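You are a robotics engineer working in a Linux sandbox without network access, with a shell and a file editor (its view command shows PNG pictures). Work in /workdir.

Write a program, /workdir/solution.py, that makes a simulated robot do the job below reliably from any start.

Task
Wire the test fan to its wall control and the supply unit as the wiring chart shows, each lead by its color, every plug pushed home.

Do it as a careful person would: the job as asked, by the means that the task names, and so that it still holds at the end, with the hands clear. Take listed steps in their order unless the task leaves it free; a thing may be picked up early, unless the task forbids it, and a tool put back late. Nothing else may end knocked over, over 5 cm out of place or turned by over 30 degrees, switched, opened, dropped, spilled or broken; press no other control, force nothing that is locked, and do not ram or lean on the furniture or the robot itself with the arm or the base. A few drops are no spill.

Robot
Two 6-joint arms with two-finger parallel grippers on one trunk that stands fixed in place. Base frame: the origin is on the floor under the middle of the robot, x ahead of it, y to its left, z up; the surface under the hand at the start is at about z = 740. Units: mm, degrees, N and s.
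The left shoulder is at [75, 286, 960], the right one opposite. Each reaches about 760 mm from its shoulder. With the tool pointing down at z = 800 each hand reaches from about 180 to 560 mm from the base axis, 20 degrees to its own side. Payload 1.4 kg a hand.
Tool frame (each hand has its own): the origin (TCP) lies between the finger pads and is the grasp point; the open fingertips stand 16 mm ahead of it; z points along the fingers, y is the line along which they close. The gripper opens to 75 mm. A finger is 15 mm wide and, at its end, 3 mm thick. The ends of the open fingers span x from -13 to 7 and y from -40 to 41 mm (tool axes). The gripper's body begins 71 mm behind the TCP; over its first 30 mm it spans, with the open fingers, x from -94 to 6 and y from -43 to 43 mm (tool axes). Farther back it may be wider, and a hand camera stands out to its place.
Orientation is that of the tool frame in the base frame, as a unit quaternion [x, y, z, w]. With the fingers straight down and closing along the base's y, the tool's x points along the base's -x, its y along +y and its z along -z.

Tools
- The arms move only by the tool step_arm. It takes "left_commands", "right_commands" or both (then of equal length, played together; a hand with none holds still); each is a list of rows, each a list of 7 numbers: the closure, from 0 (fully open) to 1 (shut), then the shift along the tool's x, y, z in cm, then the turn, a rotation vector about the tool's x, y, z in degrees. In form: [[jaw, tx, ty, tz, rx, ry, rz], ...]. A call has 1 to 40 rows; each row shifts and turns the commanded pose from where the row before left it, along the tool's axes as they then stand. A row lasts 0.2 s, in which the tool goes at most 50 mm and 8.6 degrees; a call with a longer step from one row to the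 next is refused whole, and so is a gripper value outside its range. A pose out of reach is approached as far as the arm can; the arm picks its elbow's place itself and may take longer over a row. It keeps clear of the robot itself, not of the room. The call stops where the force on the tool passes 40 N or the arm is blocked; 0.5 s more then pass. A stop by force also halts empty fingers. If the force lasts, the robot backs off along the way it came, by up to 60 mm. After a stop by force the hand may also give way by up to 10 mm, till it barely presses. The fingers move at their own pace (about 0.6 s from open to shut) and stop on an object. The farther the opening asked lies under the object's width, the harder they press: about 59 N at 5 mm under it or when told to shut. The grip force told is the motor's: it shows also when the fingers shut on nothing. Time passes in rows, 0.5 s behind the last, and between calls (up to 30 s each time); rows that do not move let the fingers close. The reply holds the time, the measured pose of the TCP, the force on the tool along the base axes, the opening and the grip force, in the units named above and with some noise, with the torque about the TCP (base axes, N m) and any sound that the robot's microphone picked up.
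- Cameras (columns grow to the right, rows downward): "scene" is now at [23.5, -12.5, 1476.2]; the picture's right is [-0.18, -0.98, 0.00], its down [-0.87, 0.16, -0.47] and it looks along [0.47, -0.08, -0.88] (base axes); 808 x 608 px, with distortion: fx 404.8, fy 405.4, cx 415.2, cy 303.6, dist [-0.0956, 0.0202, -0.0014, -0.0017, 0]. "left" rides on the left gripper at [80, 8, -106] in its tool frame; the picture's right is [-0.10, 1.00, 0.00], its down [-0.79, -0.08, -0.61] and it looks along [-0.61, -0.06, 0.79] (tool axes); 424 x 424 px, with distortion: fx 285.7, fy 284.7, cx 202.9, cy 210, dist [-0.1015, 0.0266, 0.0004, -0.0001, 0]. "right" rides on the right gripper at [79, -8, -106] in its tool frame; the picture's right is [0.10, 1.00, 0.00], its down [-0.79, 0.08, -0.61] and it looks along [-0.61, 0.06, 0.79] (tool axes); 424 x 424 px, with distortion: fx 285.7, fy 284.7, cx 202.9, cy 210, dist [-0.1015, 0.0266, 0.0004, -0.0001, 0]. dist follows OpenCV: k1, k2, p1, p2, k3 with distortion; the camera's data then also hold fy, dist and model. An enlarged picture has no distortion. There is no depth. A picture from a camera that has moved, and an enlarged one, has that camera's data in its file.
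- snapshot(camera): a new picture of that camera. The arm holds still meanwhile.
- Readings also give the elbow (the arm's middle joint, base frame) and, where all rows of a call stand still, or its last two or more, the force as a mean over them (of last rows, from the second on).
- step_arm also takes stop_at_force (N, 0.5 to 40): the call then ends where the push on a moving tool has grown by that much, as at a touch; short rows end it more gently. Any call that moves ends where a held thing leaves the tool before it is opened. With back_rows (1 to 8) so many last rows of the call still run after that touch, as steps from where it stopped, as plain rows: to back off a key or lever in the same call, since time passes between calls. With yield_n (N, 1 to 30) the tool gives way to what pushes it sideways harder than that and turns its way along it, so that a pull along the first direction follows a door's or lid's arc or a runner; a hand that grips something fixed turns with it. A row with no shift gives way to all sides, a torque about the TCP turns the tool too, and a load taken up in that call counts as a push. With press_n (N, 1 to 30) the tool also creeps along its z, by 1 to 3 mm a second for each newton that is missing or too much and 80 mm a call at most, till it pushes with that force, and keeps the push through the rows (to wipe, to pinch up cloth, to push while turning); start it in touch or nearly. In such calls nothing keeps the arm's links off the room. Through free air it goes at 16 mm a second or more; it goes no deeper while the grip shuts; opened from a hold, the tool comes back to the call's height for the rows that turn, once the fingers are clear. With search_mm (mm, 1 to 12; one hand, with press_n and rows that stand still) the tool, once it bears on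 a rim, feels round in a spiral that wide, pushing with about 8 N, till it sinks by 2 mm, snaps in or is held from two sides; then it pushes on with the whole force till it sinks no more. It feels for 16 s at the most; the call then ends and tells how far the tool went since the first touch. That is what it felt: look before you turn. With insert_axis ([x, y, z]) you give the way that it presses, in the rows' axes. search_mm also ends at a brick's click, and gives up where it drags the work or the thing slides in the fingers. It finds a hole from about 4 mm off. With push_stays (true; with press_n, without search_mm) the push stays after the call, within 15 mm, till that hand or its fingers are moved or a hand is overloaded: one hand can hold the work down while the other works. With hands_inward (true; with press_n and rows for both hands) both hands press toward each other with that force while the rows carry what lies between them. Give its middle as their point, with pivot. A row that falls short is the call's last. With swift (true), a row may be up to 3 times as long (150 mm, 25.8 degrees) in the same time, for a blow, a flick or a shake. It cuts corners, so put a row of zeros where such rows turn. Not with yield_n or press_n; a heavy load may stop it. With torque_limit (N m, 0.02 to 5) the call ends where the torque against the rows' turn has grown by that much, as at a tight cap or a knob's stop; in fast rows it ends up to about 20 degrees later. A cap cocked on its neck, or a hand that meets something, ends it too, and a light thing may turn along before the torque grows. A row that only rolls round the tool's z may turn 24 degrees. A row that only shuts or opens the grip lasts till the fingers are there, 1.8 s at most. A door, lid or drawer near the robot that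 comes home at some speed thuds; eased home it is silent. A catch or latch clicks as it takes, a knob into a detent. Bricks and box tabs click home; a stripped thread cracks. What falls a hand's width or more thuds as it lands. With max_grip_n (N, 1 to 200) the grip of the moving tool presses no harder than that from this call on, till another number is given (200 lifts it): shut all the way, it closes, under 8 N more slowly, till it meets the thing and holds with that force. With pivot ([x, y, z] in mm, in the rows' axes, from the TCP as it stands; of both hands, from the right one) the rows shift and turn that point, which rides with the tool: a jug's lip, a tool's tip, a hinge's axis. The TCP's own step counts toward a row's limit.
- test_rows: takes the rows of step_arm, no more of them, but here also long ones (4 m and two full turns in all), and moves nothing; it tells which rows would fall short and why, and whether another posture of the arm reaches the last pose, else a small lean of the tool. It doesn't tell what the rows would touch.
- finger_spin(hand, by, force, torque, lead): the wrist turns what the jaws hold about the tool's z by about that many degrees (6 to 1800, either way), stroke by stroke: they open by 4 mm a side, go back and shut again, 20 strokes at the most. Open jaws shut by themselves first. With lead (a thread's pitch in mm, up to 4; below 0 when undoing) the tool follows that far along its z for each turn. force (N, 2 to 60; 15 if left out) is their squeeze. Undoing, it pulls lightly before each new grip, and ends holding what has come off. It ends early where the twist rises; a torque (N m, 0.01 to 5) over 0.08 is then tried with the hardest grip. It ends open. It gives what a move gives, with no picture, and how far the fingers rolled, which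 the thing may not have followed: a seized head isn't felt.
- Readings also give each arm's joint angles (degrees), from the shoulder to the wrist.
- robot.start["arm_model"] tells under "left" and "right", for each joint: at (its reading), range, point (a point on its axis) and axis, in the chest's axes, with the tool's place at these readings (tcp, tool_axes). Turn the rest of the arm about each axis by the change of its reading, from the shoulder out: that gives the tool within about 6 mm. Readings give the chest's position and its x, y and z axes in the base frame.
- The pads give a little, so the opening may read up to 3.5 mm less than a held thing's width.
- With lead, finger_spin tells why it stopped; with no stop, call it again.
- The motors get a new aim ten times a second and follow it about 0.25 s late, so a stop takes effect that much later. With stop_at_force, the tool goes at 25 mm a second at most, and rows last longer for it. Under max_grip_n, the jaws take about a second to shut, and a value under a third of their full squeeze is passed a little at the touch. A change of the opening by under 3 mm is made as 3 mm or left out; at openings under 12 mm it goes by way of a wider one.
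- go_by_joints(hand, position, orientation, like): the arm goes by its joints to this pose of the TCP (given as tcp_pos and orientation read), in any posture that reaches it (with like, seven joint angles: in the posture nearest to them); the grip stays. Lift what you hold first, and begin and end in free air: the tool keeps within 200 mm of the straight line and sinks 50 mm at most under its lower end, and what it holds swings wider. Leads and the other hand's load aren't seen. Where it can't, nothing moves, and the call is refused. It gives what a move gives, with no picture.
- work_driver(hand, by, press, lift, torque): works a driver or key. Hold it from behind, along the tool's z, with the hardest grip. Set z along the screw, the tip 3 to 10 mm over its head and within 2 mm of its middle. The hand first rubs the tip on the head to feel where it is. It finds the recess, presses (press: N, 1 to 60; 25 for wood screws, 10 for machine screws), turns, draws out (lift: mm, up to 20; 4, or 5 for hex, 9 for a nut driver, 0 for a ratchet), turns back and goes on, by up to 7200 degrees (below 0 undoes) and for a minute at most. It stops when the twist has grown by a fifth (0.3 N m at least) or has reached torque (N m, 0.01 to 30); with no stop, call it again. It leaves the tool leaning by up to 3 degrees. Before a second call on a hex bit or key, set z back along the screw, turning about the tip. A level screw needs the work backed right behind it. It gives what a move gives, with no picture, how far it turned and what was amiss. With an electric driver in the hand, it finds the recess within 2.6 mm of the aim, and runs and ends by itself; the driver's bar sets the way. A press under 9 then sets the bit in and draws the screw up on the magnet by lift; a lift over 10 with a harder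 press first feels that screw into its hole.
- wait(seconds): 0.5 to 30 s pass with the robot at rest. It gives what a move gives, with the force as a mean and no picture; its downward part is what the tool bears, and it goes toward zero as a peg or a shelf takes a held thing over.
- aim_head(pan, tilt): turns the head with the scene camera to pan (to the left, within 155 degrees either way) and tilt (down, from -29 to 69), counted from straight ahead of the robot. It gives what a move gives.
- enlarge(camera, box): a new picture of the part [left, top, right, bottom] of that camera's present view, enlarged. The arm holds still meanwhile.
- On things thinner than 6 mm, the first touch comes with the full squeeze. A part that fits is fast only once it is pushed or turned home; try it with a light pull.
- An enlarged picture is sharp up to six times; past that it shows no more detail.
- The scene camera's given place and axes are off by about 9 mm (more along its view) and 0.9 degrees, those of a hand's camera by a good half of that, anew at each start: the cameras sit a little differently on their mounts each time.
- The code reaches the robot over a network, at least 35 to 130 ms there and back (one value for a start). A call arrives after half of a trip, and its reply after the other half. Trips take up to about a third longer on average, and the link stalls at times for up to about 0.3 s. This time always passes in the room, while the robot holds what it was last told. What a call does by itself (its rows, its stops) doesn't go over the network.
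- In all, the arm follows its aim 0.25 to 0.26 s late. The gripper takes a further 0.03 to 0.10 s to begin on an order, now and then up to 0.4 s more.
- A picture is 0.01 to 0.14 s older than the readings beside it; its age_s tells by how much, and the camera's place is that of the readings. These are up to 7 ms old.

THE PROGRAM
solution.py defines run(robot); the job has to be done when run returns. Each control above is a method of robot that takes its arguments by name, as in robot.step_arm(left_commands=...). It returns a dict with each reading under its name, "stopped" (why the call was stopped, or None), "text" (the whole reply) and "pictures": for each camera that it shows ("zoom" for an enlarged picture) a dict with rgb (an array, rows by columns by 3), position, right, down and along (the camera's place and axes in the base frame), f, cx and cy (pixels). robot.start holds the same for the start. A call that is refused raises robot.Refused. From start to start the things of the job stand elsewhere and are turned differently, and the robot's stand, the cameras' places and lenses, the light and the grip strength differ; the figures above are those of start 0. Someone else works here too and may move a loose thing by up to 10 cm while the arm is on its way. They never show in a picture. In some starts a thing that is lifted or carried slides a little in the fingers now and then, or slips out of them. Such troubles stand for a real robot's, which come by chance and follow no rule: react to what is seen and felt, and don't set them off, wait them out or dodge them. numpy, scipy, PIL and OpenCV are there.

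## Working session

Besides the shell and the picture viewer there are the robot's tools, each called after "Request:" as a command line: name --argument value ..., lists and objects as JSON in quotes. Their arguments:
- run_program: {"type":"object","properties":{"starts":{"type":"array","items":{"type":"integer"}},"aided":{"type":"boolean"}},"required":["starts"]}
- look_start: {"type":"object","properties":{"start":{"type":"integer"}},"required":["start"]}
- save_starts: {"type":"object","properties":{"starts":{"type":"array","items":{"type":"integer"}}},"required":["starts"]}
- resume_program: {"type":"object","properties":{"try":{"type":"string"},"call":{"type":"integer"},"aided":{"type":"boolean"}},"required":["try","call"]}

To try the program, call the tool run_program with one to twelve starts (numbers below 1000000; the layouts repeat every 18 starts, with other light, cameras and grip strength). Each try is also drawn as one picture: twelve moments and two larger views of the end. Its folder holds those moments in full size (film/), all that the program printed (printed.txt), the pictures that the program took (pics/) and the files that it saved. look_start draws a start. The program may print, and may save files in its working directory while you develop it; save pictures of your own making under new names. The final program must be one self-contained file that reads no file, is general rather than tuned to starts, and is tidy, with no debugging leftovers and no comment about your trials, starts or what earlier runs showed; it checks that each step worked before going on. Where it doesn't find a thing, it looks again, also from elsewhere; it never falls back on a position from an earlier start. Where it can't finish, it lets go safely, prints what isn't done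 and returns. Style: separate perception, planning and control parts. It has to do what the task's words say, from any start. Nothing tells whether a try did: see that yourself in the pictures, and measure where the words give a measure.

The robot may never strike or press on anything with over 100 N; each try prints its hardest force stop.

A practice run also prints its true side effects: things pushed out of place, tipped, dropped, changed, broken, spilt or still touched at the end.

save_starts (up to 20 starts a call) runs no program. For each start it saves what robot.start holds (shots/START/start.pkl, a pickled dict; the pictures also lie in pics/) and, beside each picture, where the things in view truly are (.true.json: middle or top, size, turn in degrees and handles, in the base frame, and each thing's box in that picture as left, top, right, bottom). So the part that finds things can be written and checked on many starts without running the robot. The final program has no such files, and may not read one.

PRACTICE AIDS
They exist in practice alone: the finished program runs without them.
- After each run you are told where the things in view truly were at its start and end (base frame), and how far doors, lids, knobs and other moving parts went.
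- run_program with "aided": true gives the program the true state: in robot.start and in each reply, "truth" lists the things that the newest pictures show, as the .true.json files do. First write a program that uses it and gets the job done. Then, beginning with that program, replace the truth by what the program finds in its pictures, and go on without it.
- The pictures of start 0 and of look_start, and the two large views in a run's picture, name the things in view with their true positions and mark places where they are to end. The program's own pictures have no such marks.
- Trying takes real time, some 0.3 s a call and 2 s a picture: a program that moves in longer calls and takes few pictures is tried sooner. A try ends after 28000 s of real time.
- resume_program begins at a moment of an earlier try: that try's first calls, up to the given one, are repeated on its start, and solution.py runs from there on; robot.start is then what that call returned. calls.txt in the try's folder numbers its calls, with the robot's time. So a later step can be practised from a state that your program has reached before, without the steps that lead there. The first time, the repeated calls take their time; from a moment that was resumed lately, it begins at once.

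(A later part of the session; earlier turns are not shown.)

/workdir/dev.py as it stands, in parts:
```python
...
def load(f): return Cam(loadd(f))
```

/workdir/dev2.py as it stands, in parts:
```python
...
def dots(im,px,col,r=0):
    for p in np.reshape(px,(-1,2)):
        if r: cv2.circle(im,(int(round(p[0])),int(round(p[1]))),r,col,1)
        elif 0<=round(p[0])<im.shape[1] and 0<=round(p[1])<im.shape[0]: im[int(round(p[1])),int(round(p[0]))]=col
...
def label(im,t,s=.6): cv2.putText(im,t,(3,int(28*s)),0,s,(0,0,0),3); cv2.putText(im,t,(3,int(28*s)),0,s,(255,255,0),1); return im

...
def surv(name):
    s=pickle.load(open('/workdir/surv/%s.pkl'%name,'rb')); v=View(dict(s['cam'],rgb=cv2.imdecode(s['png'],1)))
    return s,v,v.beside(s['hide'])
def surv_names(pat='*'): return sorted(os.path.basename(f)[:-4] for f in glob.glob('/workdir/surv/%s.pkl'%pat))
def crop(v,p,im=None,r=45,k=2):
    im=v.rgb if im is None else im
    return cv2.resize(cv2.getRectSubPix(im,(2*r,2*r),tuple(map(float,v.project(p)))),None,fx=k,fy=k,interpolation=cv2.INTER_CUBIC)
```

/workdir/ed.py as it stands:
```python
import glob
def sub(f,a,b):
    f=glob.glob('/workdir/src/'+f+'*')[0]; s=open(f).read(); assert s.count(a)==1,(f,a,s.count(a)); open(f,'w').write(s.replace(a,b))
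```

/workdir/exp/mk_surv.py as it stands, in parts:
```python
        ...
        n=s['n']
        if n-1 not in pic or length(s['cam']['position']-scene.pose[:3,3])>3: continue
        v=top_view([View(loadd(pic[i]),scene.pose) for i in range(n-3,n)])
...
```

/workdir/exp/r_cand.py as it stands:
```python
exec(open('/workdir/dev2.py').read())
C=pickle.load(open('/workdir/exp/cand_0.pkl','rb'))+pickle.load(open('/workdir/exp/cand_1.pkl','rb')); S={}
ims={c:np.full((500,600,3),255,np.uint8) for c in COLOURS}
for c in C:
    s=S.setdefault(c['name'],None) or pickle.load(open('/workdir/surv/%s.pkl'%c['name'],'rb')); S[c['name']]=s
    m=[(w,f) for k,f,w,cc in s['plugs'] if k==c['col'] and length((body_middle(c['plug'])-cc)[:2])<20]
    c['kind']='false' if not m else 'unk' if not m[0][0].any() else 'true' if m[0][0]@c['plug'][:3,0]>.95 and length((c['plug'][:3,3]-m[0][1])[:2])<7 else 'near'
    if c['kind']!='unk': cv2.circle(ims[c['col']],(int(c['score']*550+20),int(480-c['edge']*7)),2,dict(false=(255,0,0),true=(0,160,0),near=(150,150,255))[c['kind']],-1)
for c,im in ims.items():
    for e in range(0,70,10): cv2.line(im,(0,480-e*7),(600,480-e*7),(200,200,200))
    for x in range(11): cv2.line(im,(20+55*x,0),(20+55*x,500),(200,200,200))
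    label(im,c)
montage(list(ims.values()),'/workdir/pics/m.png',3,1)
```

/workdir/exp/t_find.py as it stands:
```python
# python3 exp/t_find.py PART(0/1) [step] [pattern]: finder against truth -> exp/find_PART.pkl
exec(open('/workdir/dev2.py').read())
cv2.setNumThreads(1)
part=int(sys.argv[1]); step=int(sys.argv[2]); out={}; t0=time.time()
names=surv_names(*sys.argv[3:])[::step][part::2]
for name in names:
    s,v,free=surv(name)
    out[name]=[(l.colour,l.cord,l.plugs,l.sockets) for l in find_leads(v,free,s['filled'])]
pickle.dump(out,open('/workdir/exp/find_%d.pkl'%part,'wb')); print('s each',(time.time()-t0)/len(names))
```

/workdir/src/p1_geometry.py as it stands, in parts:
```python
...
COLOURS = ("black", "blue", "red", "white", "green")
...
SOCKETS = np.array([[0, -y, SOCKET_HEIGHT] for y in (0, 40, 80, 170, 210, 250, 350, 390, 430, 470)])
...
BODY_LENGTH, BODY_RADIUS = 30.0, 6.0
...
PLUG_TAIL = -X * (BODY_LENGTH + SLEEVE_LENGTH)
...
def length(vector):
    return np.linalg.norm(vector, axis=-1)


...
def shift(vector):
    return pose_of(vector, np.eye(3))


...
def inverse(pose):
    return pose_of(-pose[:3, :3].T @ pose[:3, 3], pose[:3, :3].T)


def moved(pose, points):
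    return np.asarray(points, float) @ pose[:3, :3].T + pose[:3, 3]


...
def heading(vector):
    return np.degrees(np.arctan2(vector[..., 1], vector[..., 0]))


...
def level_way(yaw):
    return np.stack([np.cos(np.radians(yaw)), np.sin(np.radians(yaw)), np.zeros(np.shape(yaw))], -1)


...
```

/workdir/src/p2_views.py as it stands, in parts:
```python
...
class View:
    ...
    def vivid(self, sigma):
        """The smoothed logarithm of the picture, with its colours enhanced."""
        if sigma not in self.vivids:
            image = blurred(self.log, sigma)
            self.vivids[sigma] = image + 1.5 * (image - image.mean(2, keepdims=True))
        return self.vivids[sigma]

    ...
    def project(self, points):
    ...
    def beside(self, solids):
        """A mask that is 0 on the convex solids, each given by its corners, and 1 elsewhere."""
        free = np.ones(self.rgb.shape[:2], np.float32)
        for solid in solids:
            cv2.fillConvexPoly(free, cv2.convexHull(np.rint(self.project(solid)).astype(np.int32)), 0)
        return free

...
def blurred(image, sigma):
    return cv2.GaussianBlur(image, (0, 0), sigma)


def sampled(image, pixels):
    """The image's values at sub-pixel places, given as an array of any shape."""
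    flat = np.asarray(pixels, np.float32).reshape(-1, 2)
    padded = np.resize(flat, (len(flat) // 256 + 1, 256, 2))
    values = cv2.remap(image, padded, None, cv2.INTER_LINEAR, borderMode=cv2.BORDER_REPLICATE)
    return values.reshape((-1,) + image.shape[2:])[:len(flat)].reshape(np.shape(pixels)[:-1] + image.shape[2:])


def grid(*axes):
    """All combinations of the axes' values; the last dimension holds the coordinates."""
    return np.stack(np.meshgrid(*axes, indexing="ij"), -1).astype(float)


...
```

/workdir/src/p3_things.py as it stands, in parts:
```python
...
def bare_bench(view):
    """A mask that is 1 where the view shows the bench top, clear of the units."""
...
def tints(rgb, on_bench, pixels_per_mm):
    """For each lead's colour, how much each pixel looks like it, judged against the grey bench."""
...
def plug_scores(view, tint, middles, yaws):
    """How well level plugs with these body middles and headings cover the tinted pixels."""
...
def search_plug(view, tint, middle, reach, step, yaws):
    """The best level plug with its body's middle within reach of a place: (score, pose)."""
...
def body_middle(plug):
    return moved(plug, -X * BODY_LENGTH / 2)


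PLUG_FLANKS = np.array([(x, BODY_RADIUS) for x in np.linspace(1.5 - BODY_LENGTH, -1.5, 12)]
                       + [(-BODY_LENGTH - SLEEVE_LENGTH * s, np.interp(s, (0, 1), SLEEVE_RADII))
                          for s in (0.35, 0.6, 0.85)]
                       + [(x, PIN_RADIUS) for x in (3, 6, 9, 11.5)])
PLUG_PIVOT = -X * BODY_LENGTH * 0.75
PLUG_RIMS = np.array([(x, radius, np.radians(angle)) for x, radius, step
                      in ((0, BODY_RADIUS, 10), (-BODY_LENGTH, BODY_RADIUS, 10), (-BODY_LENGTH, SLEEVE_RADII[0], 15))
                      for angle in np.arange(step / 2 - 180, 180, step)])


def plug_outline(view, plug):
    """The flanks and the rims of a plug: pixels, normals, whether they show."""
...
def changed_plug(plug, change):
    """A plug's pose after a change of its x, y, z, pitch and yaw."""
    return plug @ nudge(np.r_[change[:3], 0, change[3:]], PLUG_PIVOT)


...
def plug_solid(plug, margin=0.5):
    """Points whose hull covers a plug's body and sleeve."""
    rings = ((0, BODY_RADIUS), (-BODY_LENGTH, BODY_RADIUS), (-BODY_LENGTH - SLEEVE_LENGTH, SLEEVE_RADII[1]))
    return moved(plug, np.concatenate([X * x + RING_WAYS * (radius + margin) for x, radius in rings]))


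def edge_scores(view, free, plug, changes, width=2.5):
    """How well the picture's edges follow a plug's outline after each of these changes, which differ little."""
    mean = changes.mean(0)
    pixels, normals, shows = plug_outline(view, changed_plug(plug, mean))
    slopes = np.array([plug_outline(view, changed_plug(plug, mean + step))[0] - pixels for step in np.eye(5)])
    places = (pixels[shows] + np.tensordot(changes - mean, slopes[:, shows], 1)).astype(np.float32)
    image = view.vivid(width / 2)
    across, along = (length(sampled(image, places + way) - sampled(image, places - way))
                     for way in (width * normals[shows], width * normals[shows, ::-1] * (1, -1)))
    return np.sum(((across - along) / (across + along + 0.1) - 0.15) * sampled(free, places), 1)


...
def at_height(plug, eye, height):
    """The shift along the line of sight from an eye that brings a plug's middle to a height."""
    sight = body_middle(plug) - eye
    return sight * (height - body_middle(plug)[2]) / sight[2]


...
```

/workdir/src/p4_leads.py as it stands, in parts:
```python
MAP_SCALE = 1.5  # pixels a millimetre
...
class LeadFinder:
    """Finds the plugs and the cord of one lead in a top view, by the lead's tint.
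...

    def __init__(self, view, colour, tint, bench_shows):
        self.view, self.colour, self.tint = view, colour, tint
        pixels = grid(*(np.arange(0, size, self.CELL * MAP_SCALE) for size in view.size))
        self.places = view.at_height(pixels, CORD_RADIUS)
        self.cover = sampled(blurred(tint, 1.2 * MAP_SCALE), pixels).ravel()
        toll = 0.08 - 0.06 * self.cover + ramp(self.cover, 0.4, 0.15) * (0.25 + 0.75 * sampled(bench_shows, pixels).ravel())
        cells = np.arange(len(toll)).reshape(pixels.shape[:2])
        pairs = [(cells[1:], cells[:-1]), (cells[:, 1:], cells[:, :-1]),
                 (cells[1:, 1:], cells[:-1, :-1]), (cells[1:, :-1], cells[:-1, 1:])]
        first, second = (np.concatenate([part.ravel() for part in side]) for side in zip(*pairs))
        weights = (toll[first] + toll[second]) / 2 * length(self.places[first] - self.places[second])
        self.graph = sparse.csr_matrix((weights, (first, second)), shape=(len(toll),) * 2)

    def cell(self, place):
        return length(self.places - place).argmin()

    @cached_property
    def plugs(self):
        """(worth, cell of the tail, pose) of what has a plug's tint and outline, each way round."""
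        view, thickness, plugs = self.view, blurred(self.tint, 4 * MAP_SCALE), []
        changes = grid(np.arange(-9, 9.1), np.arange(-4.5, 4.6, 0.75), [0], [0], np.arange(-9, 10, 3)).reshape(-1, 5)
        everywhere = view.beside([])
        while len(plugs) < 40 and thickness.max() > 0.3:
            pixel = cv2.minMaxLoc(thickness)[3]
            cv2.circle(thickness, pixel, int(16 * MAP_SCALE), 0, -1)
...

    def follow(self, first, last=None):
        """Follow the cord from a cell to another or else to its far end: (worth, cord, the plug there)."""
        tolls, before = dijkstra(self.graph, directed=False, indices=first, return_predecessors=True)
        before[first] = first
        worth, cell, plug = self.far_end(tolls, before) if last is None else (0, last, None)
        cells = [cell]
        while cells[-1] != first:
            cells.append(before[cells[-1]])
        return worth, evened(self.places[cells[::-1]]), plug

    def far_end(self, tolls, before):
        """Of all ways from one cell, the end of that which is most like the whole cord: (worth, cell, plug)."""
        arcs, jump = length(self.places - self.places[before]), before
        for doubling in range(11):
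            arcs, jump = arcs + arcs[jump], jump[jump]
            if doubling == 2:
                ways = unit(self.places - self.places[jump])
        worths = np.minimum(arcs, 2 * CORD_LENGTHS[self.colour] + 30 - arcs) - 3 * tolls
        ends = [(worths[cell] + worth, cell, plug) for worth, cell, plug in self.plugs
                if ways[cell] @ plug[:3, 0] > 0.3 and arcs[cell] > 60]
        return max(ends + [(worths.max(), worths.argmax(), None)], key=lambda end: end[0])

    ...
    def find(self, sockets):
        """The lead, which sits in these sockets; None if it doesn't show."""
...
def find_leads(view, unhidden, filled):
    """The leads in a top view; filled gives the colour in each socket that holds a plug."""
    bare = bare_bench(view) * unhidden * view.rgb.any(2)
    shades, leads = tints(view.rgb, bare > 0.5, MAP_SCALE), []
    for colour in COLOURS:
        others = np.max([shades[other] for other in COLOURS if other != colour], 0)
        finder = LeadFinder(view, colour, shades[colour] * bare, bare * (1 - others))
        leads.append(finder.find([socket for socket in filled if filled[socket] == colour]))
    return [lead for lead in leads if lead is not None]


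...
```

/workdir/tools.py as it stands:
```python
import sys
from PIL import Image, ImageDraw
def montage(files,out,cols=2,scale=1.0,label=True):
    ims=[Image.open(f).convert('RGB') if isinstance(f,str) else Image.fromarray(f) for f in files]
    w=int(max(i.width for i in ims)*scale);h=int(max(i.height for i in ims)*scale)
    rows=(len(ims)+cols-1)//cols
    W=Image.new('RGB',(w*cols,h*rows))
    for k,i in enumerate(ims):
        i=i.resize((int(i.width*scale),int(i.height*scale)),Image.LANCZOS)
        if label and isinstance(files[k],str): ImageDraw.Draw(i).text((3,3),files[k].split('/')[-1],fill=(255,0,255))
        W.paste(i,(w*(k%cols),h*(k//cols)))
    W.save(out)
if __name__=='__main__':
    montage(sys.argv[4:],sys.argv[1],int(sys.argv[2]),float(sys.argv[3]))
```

View /workdir/pics/m.png

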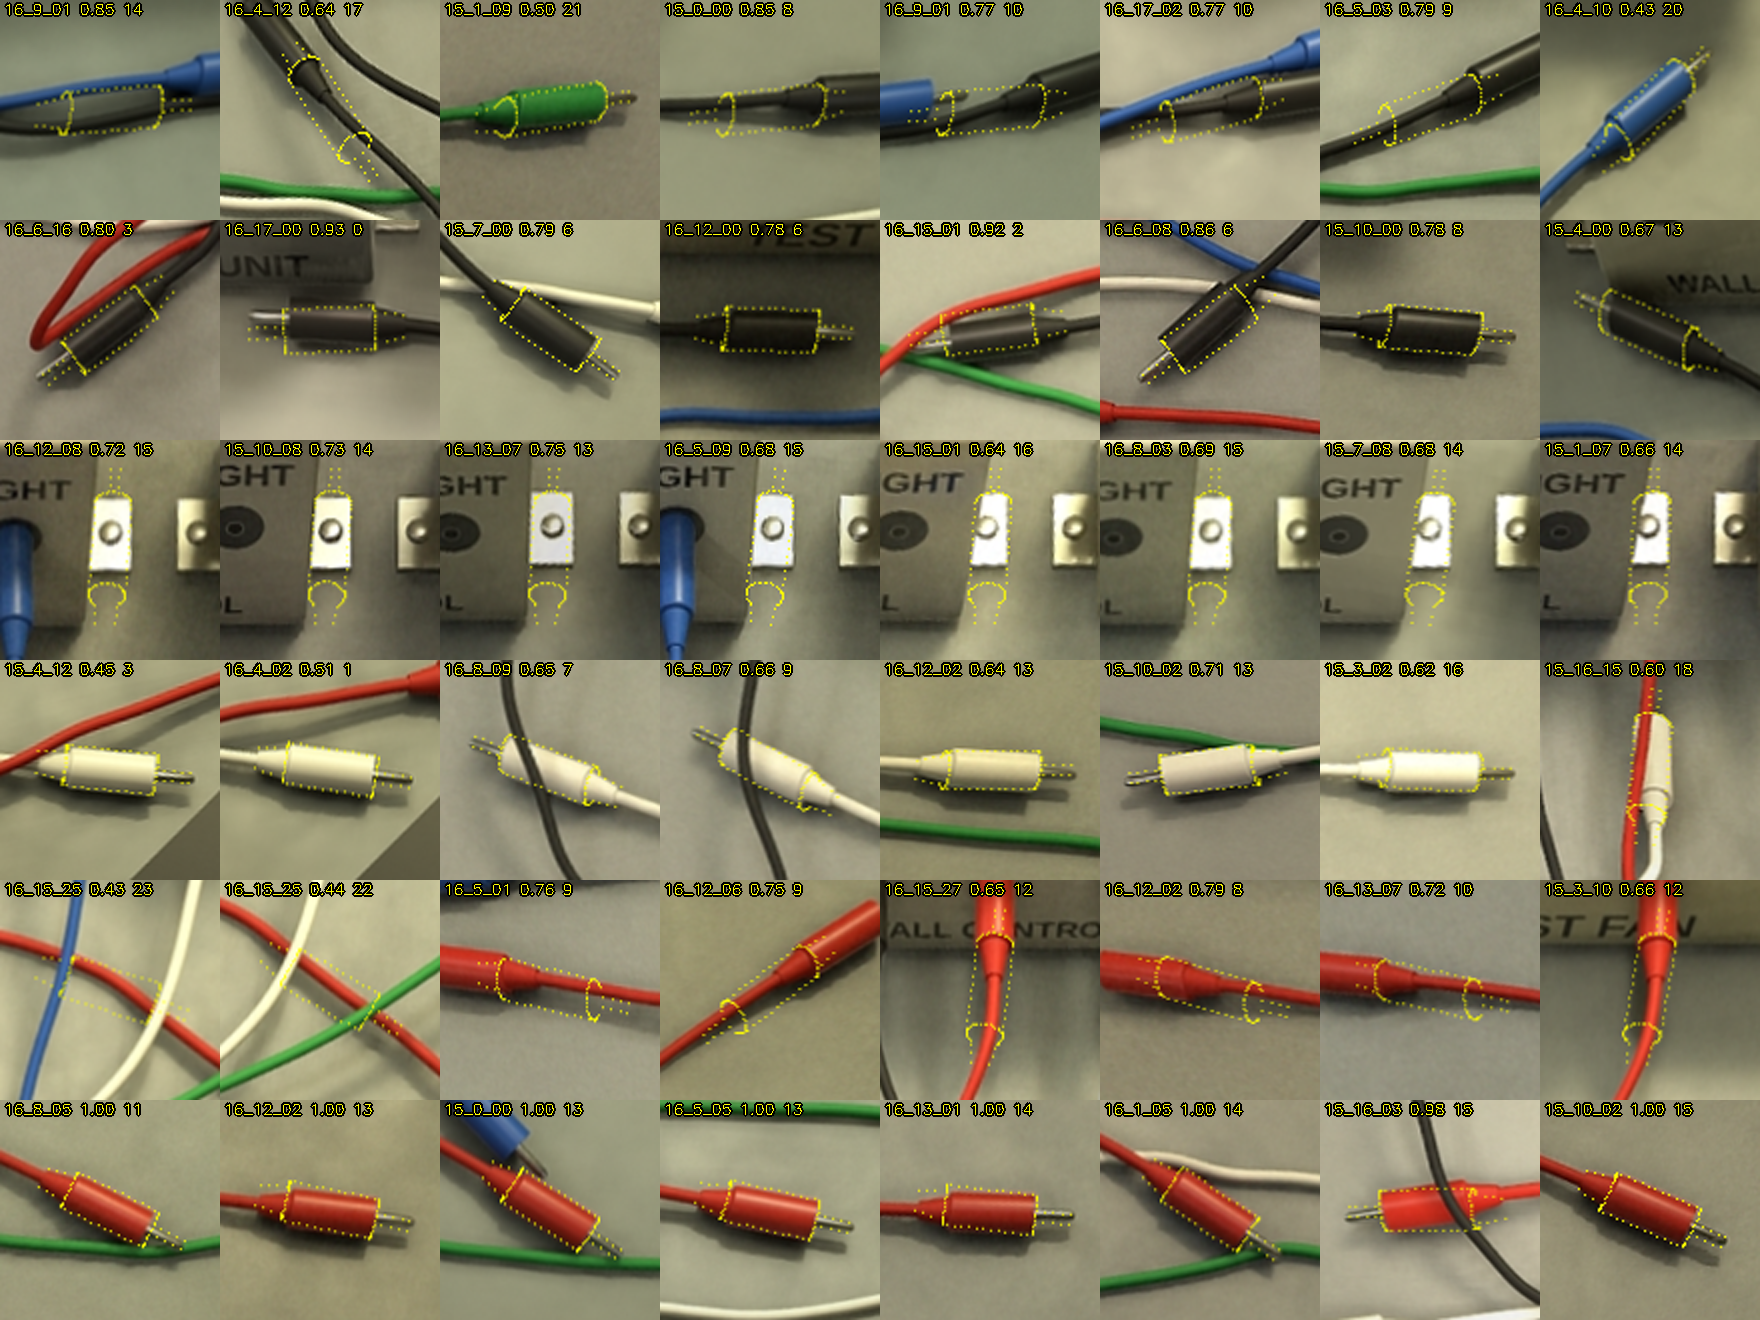

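```bash
cd /workdir && cat > exp/t_cand.py <<'E'
exec(open('/workdir/dev2.py').read())
cv2.setNumThreads(1)
part=int(sys.argv[1]); out=[]
changes = grid(np.arange(-9, 9.1), np.arange(-4.5, 4.6, 0.75), [0], [0], np.arange(-9, 10, 3)).reshape(-1, 5)
def edge_parts(view, plug, changes, width):
    pixels, normals, shows = plug_outline(view, plug)
    slopes = np.array([plug_outline(view, changed_plug(plug, step))[0] - pixels for step in np.eye(5)])
    places = (pixels[shows] + np.tensordot(changes, slopes[:, shows], 1)).astype(np.float32)
    image = view.vivid(width / 2)
    across, along = (length(sampled(image, places + way) - sampled(image, places - way))
                     for way in (width * normals[shows], width * normals[shows, ::-1] * (1, -1)))
    e=(across - along) / (across + along + 0.1)
    kind=np.r_[[0]*12,[2]*3,[3]*4,[1]*12,[2]*3,[3]*4,[4]*36,[5]*60][shows]
    return np.column_stack([e[:,kind==k].sum(1)/max((kind==k).sum(),1) for k in range(6)])
W=np.array([1.0,.25,.25,.1,.15,.2,.05])
for name in surv_names()[::2][part::2]:
    s,view,free=surv(name); bare=bare_bench(view)*free*view.rgb.any(2); T=tints(view.rgb,bare>.5,MAP_SCALE); everywhere=view.beside([])
    for col in COLOURS:
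        if list(s['filled'].values()).count(col)==2: continue
        tint=T[col]*bare; thickness=blurred(tint,4*MAP_SCALE); n=0
        while n<16 and thickness.max()>0.25:
            n+=1; th=thickness.max()
            pixel=cv2.minMaxLoc(thickness)[3]; cv2.circle(thickness,pixel,int(16*MAP_SCALE),0,-1)
            middle=view.at_height(pixel,BODY_RADIUS)[0]
            _,rough=search_plug(view,tint,middle,10,2.5,np.arange(0,360,10))
            for flip in(0,180):
                score,plug=search_plug(view,tint,body_middle(rough),4,1,heading(rough[:3,0])+flip+np.arange(-8,9,4))
                mids=moved(plug,changes[:,:3]+PLUG_PIVOT+7.5*level_way(changes[:,4]))
                F=np.column_stack([plug_scores(view,tint,mids,heading(plug[:3,0])+changes[:,4]),edge_parts(view,plug,changes,1.5)])
                k=(F@W).argmax()
                out.append(dict(name=name,col=col,th=th,score=F[k,0],edge=F[k,1:]@W[1:]*60,F=F[k],plug=changed_plug(plug,changes[k]),n=n))
pickle.dump(out,open('/workdir/exp/cand_%d.pkl'%part,'wb'))
E
export OMP_NUM_THREADS=1 OPENBLAS_NUM_THREADS=1; time (python3 exp/t_cand.py 0 & python3 exp/t_cand.py 1; wait); sed -i "s/^ims={c:np.full/C=[c for c in C if not(c['col']=='white' and body_middle(c['plug'])[0]>10)]\nims={c:np.full/" exp/r_cand.py; python3 exp/r_cand.py
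```

```text
real	4m33.178s
user	8m43.836s
sys	0m1.749s
```

View /workdir/pics/m.png

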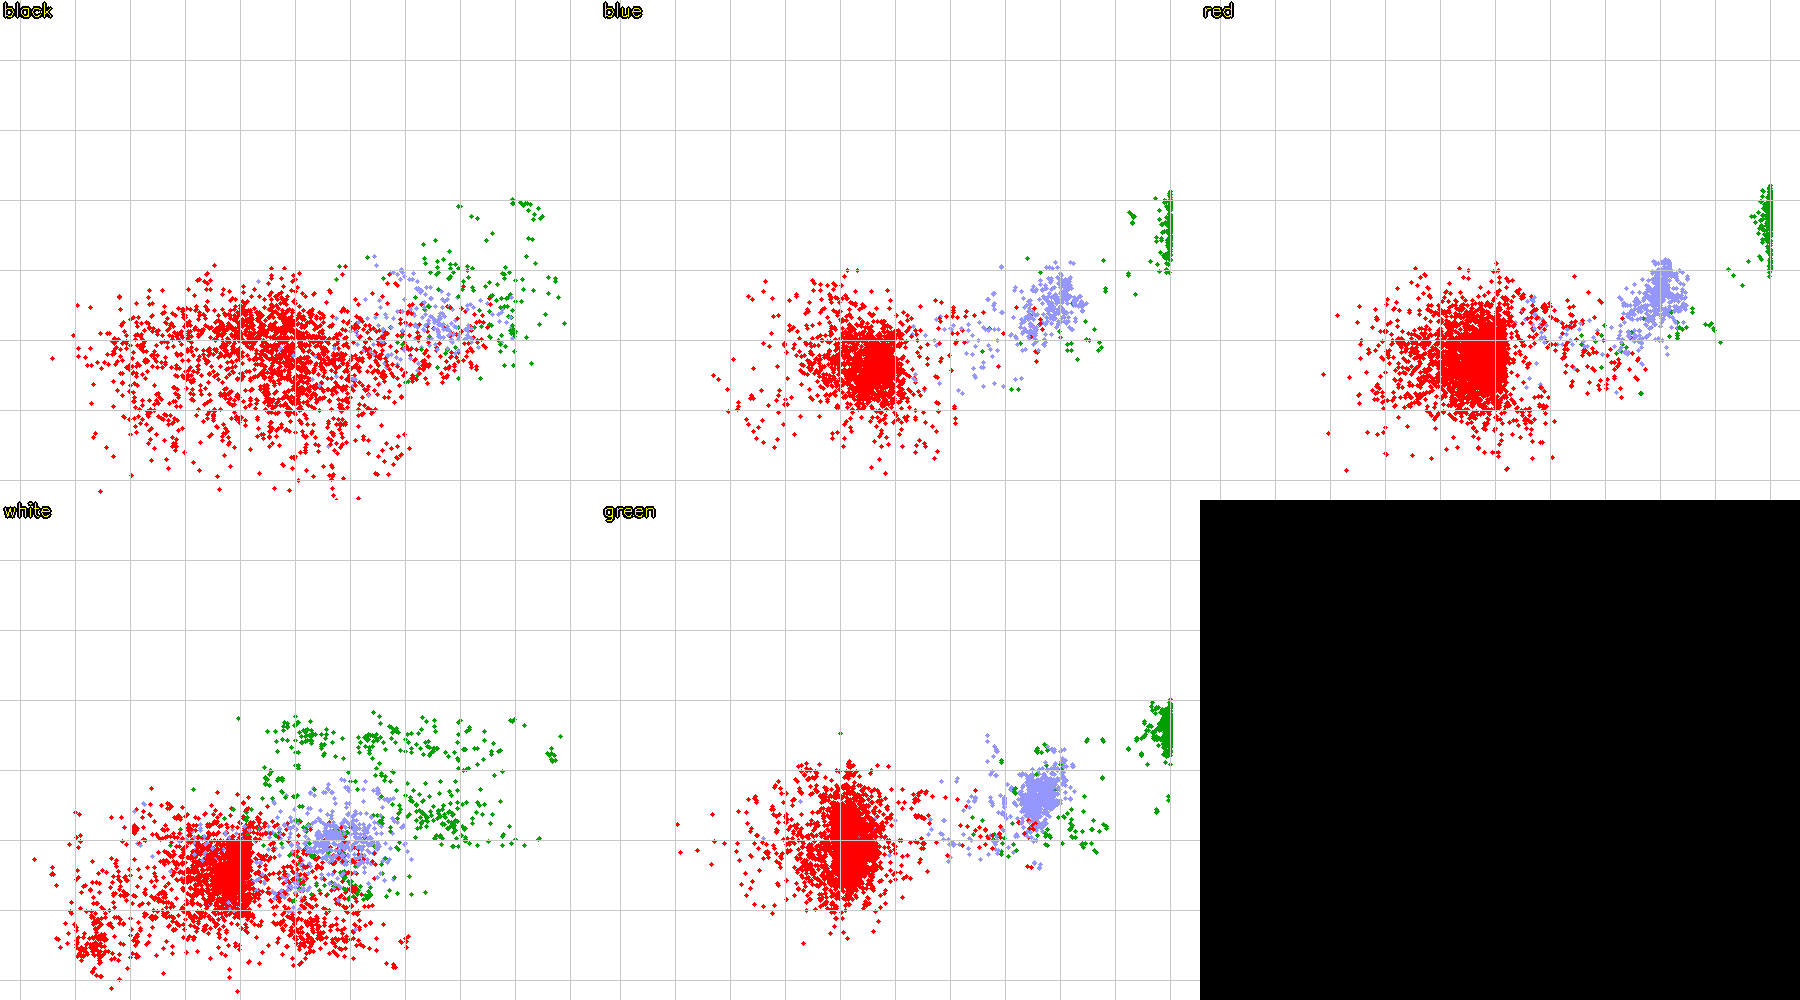

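```bash
cd /workdir && python3 - <<'E'
s=open('exp/t_cand.py').read()
s=s.replace("                out.append(dict(name=name,","                if (F@W).max()<.72: continue\n                K=np.unique(np.r_[np.argsort(-F@W)[:60],np.argsort(-F@(W*[.3,1,1,1,1,1,1]))[:60]])\n                out.append(dict(FF=np.float32(F[K]),ch=np.float32(changes[K]),p0=plug,name=name,")
open('exp/t_cand.py','w').write(s)
E
export OMP_NUM_THREADS=1 OPENBLAS_NUM_THREADS=1; (python3 exp/t_cand.py 0 & python3 exp/t_cand.py 1; wait)
cat > exp/r_cand3.py <<'E'
exec(open('/workdir/dev2.py').read())
C=pickle.load(open('/workdir/exp/cand_0.pkl','rb'))+pickle.load(open('/workdir/exp/cand_1.pkl','rb')); S={}; G={}
for c in C:
    G.setdefault((c['name'],c['col']),[]).append(c)
    if c['name'] not in S: S[c['name']]=pickle.load(open('/workdir/surv/%s.pkl'%c['name'],'rb')); S[c['name']].pop('png')
def run(W,show=False):
    R=[]
    for (name,col),cs in G.items():
        s=S[name]; eye=s['cam']['position']; L=[]
        for c in cs: k=(c['FF']@W).argmax(); L.append(((c['FF']@W)[k],changed_plug(c['p0'],c['ch'][k]),c['FF'][k]))
        kept=[eye+(SOCKETS[j]-25*X-eye)*(eye[2]-6)/(eye[2]-44) for j,k in s['filled'].items() if k==col]
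        for v,p,F in sorted(L,key=lambda x:-x[0]):
            m=body_middle(p)
            if any(length(m-k)<36 for k in kept) or (col=='white' and m[0]>10): continue
            kept.append(m)
            t=[(w,cc) for k,f,w,cc in s['plugs'] if k==col and length((m-cc)[:2])<20]
            kind='false' if not t else 'true' if (not t[0][0].any() or t[0][0]@p[:3,0]>.9) else 'flip'
            R.append((col,kind,v,F,moved(inverse(p),t[0][1])[:2]+(12,0) if t else None,name,p))
    for col in COLOURS:
        T=np.sort([r[2] for r in R if r[0]==col and r[1]=='true']); Fa=np.sort([r[2] for r in R if r[0]==col and r[1]=='false'])[::-1]
        E=np.array([r[4] for r in R if r[0]==col and r[1]=='true'])
        print(col,len(T),'low',T[[0,1,3,7,15]],'false',Fa[[0,1,3,7,15]],'flip',sum(r[0]==col and r[1]=='flip' for r in R),'err',E.std(0),np.abs(E).max(0))
    return R
for W in([1,.25,.25,.1,.15,.2,.05],[.5,.25,.25,.1,.15,.2,.05],[.5,.2,.2,.15,.2,.2,.05],[.7,.2,.2,.15,.15,.3,0]): print(W); R=run(np.array(W))
from scipy.optimize import minimize
Xs=np.array([r[3] for r in R]); y=np.array([1 if r[1]=='true' else -1 for r in R]); 
w=minimize(lambda w:np.logaddexp(0,-y*(Xs@w[1:]+w[0])).sum()+.05*np.sum(w[1:]**2),np.zeros(8)).x; print(w/w[2:].sum())
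R=run(w[1:]/w[2:].sum()); ims=[]
for col in('black','white','red'):
  for kind,sg in((('false','flip'),-1),(('true',),1)):
    shown=[]
    for r in sorted((r for r in R if r[0]==col and r[1] in kind),key=lambda r:sg*r[2]):
        if any(a==r[5][:-3] and length(b-body_middle(r[6]))<15 for a,b in shown): continue
        shown.append((r[5][:-3],body_middle(r[6]))); _,v,_=surv(r[5]); im=v.rgb.copy()
        px,_,sh=plug_outline(v,r[6]); dots(im,px[sh],(255,255,0))
        ims.append(label(crop(v,body_middle(r[6]),im,55),'%s %.2f'%(r[5][1:],r[2]),.5))
        if len(shown)==8: break
montage(ims,'/workdir/pics/m.png',8,.8)
E
python3 exp/r_cand3.py
```

```text
[1, 0.25, 0.25, 0.1, 0.15, 0.2, 0.05]
black 83 low [1.05 1.09 1.16 1.2  1.25] false [1.29 1.19 1.15 1.11 1.06] flip 3 err [1.72 2.05] [14.53  6.37]
blue 142 low [1.27 1.34 1.41 1.49 1.54] false [0.94 0.93 0.91 0.89 0.86] flip 0 err [0.66 0.7 ] [2.84 2.17]
red 218 low [1.01 1.03 1.16 1.36 1.45] false [1.12 1.05 1.02 1.   0.95] flip 0 err [1.59 0.81] [14.77  4.11]
white 287 low [0.74 0.75 0.87 0.92 0.95] false [0.87 0.86 0.84 0.83 0.8 ] flip 0 err [1.67 1.3 ] [16.36  3.49]
green 348 low [0.99 1.17 1.21 1.31 1.42] false [1.   0.95 0.94 0.93 0.91] flip 1 err [0.69 0.6 ] [2.18 2.25]
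[0.5, 0.25, 0.25, 0.1, 0.15, 0.2, 0.05]
black 84 low [0.75 0.76 0.77 0.8  0.84] false [0.87 0.79 0.78 0.75 0.72] flip 4 err [2.36 1.91] [15.66  6.51]
blue 142 low [0.9  0.9  0.97 1.01 1.04] false [0.72 0.71 0.69 0.65 0.63] flip 0 err [0.65 0.7 ] [2.84 2.17]
red 218 low [0.72 0.74 0.75 0.92 1.  ] false [0.77 0.77 0.75 0.72 0.68] flip 0 err [1.6  0.79] [14.77  4.11]
white 287 low [0.55 0.56 0.65 0.69 0.71] false [0.64 0.63 0.61 0.58 0.56] flip 0 err [1.33 0.76] [13.32  3.08]
green 348 low [0.79 0.81 0.87 0.93 1.  ] false [0.75 0.73 0.72 0.72 0.69] flip 0 err [0.65 0.61] [2.18 1.94]
[0.5, 0.2, 0.2, 0.15, 0.2, 0.2, 0.05]
black 80 low [0.73 0.76 0.77 0.8  0.83] false [0.87 0.8  0.77 0.75 0.71] flip 7 err [2.41 1.77] [15.66  6.51]
blue 142 low [0.88 0.89 0.96 0.98 1.02] false [0.71 0.69 0.69 0.67 0.64] flip 0 err [0.66 0.7 ] [2.84 2.17]
red 218 low [0.67 0.71 0.72 0.91 0.98] false [0.77 0.76 0.75 0.73 0.69] flip 0 err [1.61 0.78] [14.77  4.11]
white 287 low [0.56 0.56 0.65 0.67 0.7 ] false [0.65 0.64 0.6  0.6  0.58] flip 0 err [1.28 0.76] [13.32  3.08]
green 348 low [0.77 0.79 0.83 0.89 0.97] false [0.75 0.73 0.72 0.72 0.69] flip 0 err [0.65 0.58] [2.44 1.94]
[0.7, 0.2, 0.2, 0.15, 0.15, 0.3, 0]
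black 86 low [0.87 0.88 0.9  0.94 0.99] false [0.99 0.92 0.91 0.85 0.83] flip 2 err [2.71 2.04] [14.53  6.51]
blue 142 low [1.08 1.09 1.16 1.21 1.24] false [0.8  0.79 0.76 0.74 0.71] flip 0 err [0.68 0.69] [2.83 1.94]
red 218 low [0.8  0.85 0.95 1.07 1.2 ] false [0.9  0.85 0.82 0.8  0.77] flip 0 err [1.57 0.8 ] [14.77  4.11]
white 287 low [0.58 0.58 0.77 0.78 0.8 ] false [0.7  0.7  0.66 0.65 0.63] flip 0 err [1.45 0.86] [16.36  3.08]
green 348 low [0.87 0.95 1.   1.08 1.18] false [0.8  0.79 0.77 0.76 0.73] flip 1 err [0.68 0.61] [2.1  1.94]
[-0.7   0.48  0.27  0.29 -0.11  0.17  0.38  0.  ]
black 85 low [0.58 0.6  0.75 0.79 0.85] false [0.81 0.78 0.75 0.73 0.7 ] flip 3 err [2.6  1.93] [14.19  6.37]
blue 142 low [0.9  0.93 0.99 1.03 1.06] false [0.66 0.65 0.6  0.58 0.55] flip 0 err [0.66 0.78] [2.24 2.5 ]
red 218 low [0.7  0.72 0.79 0.91 1.03] false [0.73 0.69 0.67 0.64 0.61] flip 0 err [1.52 0.77] [14.77  4.02]
white 287 low [0.47 0.47 0.64 0.67 0.7 ] false [0.66 0.64 0.62 0.61 0.55] flip 0 err [1.53 0.74] [16.36  3.07]
green 348 low [0.83 0.91 0.98 1.04 1.05] false [0.67 0.64 0.63 0.61 0.6 ] flip 1 err [0.64 0.7 ] [2.24 2.25]
```

View /workdir/pics/m.png

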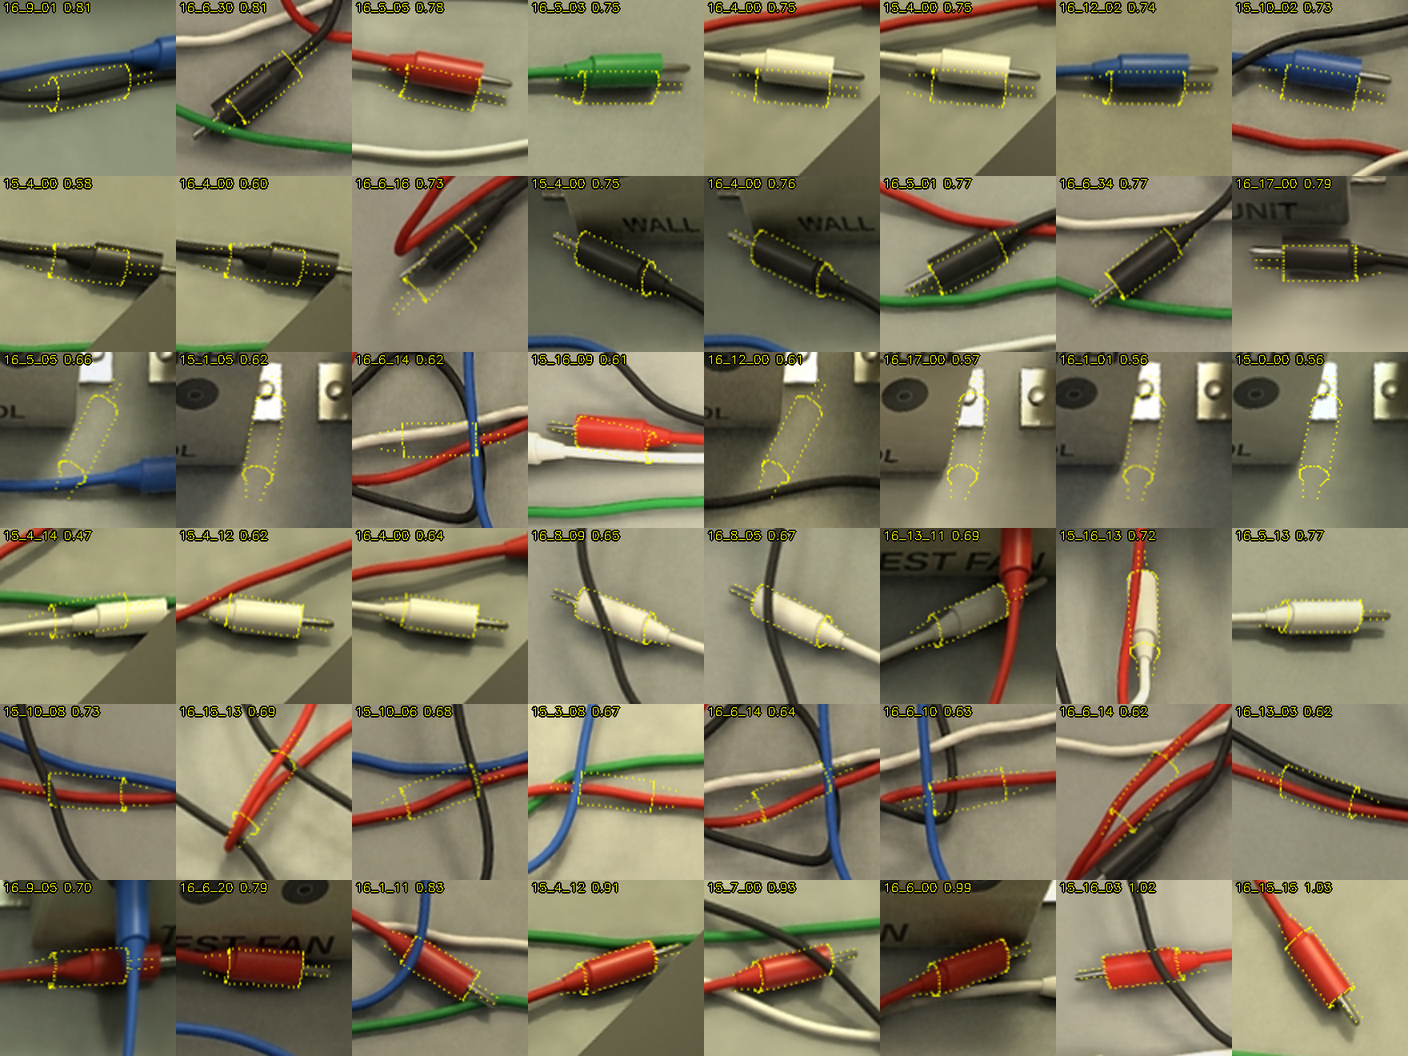

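```bash
cd /workdir && python3 - <<'E'
from ed import sub
sub('p3','''def edge_scores(view, free, plug, changes, width=2.5):
    """How well the picture's edges follow a plug's outline after each of these changes, which differ little."""
    mean = changes.mean(0)
    pixels, normals, shows = plug_outline(view, changed_plug(plug, mean))
    slopes = np.array([plug_outline(view, changed_plug(plug, mean + step))[0] - pixels for step in np.eye(5)])
    places = (pixels[shows] + np.tensordot(changes - mean, slopes[:, shows], 1)).astype(np.float32)
    image = view.vivid(width / 2)
    across, along = (length(sampled(image, places + way) - sampled(image, places - way))
                     for way in (width * normals[shows], width * normals[shows, ::-1] * (1, -1)))
    return np.sum(((across - along) / (across + along + 0.1) - 0.15) * sampled(free, places), 1)
''','''def edge_scores(view, free, plug, changes, width=2.5, wanted=True):
    """How well the picture's edges follow a plug's outline after each of these changes, which differ little."""
    mean, image, scores = changes.mean(0), view.vivid(width / 2), []
    pixels, normals, shows = plug_outline(view, changed_plug(plug, mean))
    shows &= wanted
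    slopes = np.array([plug_outline(view, changed_plug(plug, mean + step))[0] - pixels for step in np.eye(5)])
    for batch in np.array_split(changes - mean, len(changes) // 2000 + 1):
        places = (pixels[shows] + np.tensordot(batch, slopes[:, shows], 1)).astype(np.float32)
        across, along = (length(sampled(image, places + way) - sampled(image, places - way))
                         for way in (width * normals[shows], width * normals[shows, ::-1] * (1, -1)))
        scores.append(np.sum(((across - along) / (across + along + 0.1) - 0.15) * sampled(free, places), 1))
    return np.concatenate(scores)
''')
sub('p3','''                      for angle in np.arange(step / 2 - 180, 180, step)])
''','''                      for angle in np.arange(step / 2 - 180, 180, step)])
PLUG_SILHOUETTE = np.r_[np.ones(2 * len(PLUG_FLANKS), bool), PLUG_RIMS[:, 0] == 0]
''')
s=open('src/p4_leads.py').read()
a=s.index('    @cached_property'); b=s.index('    def follow(')
s=s[:a]+'''    def lying_plug(self, middle, yaw):
        """The plug near this place and heading that best has the tint and the outline of one: (worth, pose)."""
        _, plug = search_plug(self.view, self.tint, middle, 4, 1, yaw + np.arange(-8, 9, 4))
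        changes = grid(np.arange(-9, 9.1), np.arange(-4.5, 4.6, 0.75), [0], [0], np.arange(-9, 10, 3)).reshape(-1, 5)
        middles = moved(plug, PLUG_PIVOT + changes[:, :3] + level_way(changes[:, 4]) * BODY_LENGTH / 4)
        worths = (300 * plug_scores(self.view, self.tint, middles, heading(plug[:3, 0]) + changes[:, 4])
                  + 11.5 * edge_scores(self.view, self.view.beside([]), plug, changes, 1.5, PLUG_SILHOUETTE))
        return worths.max() - (250 if self.colour == "white" else 330), changed_plug(plug, changes[worths.argmax()])

    @cached_property
    def plugs(self):
        """(worth, cell of the tail, pose) of what may be a lying plug, each way round."""
        view, thickness, plugs = self.view, blurred(self.tint, 4 * MAP_SCALE), []
        while len(plugs) < 36 and thickness.max() > 0.25:
            pixel = cv2.minMaxLoc(thickness)[3]
            cv2.circle(thickness, pixel, int(16 * MAP_SCALE), 0, -1)
            _, rough = search_plug(view, self.tint, view.at_height(pixel, BODY_RADIUS)[0], 10, 2.5, np.arange(0, 360, 10))
            plugs += [self.lying_plug(body_middle(rough), heading(rough[:3, 0]) + flip) for flip in (0, 180)]
        return [(worth, self.cell(moved(plug, PLUG_TAIL)), plug) for worth, plug in plugs
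                if worth > 0 and sampled(self.vacant, view.project(body_middle(plug))) > 0.5]

'''+s[b:]
open('src/p4_leads.py','w').write(s)
sub('p4','''    def __init__(self, view, colour, tint, bench_shows):
        self.view, self.colour, self.tint = view, colour, tint
''','''    def __init__(self, view, colour, tint, bench_shows, known_plugs):
        self.view, self.colour, self.tint = view, colour, tint
        self.vacant = view.beside(plug_solid(plug, 3) for plug in known_plugs)
''')
sub('p4','''        """Of all ways from one cell, the end of that which is most like the whole cord: (worth, cell, plug)."""''','''        """Of all ways from one cell, the end of that which is most like the whole cord: (worth, cell, plug).

        A way cuts a loop short, so one that ends in a clear plug needn't have the cord's length.
        """''')
sub('p4','''        ends = [(worths[cell] + worth, cell, plug) for worth, cell, plug in self.plugs
                if ways[cell] @ plug[:3, 0] > 0.3 and arcs[cell] > 60]
''','''        ends = [(max(worths[cell], worths.max() - 70 - 2 * tolls[cell]) + worth - 60 * (ways[cell] @ plug[:3, 0] < 0.3), cell, plug)
                for worth, cell, plug in self.plugs if arcs[cell] > 70]
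''')
sub('p4','''    for colour in COLOURS:
        others = np.max([shades[other] for other in COLOURS if other != colour], 0)
        finder = LeadFinder(view, colour, shades[colour] * bare, bare * (1 - others))
        leads.append(finder.find([socket for socket in filled if filled[socket] == colour]))
    return [lead for lead in leads if lead is not None]
''','''    plugs = [shift(SOCKETS[socket]) for socket in filled]
    for colour in shades:  # black comes last, as the other plugs' shadows look like its own plugs
        others = np.max([shades[other] for other in shades if other != colour], 0)
        finder = LeadFinder(view, colour, shades[colour] * bare, bare * (1 - others), plugs)
        lead = finder.find([socket for socket in filled if filled[socket] == colour])
        if lead is not None:
            leads.append(lead)
            plugs += [plug for plug in lead.plugs if plug is not None]
    return leads
''')
E
export OMP_NUM_THREADS=1 OPENBLAS_NUM_THREADS=1; (python3 exp/t_find.py 0 2 & python3 exp/t_find.py 1 2; wait); python3 exp/r_find.py
```

```text
s each 3.5328532020644388
s each 3.6986205196380615
black {'ok': 64, 'miss': 24, 'turned': 0, 'false': 1}
blue {'ok': 140, 'miss': 1, 'turned': 1, 'false': 1}
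red {'ok': 213, 'miss': 10, 'turned': 0, 'false': 2}
white {'ok': 284, 'miss': 4, 'turned': 0, 'false': 0}
green {'ok': 348, 'miss': 2, 'turned': 0, 'false': 0}
err [-0.07  0.16] [0.67 0.83] [1.71 2.62] 26
```

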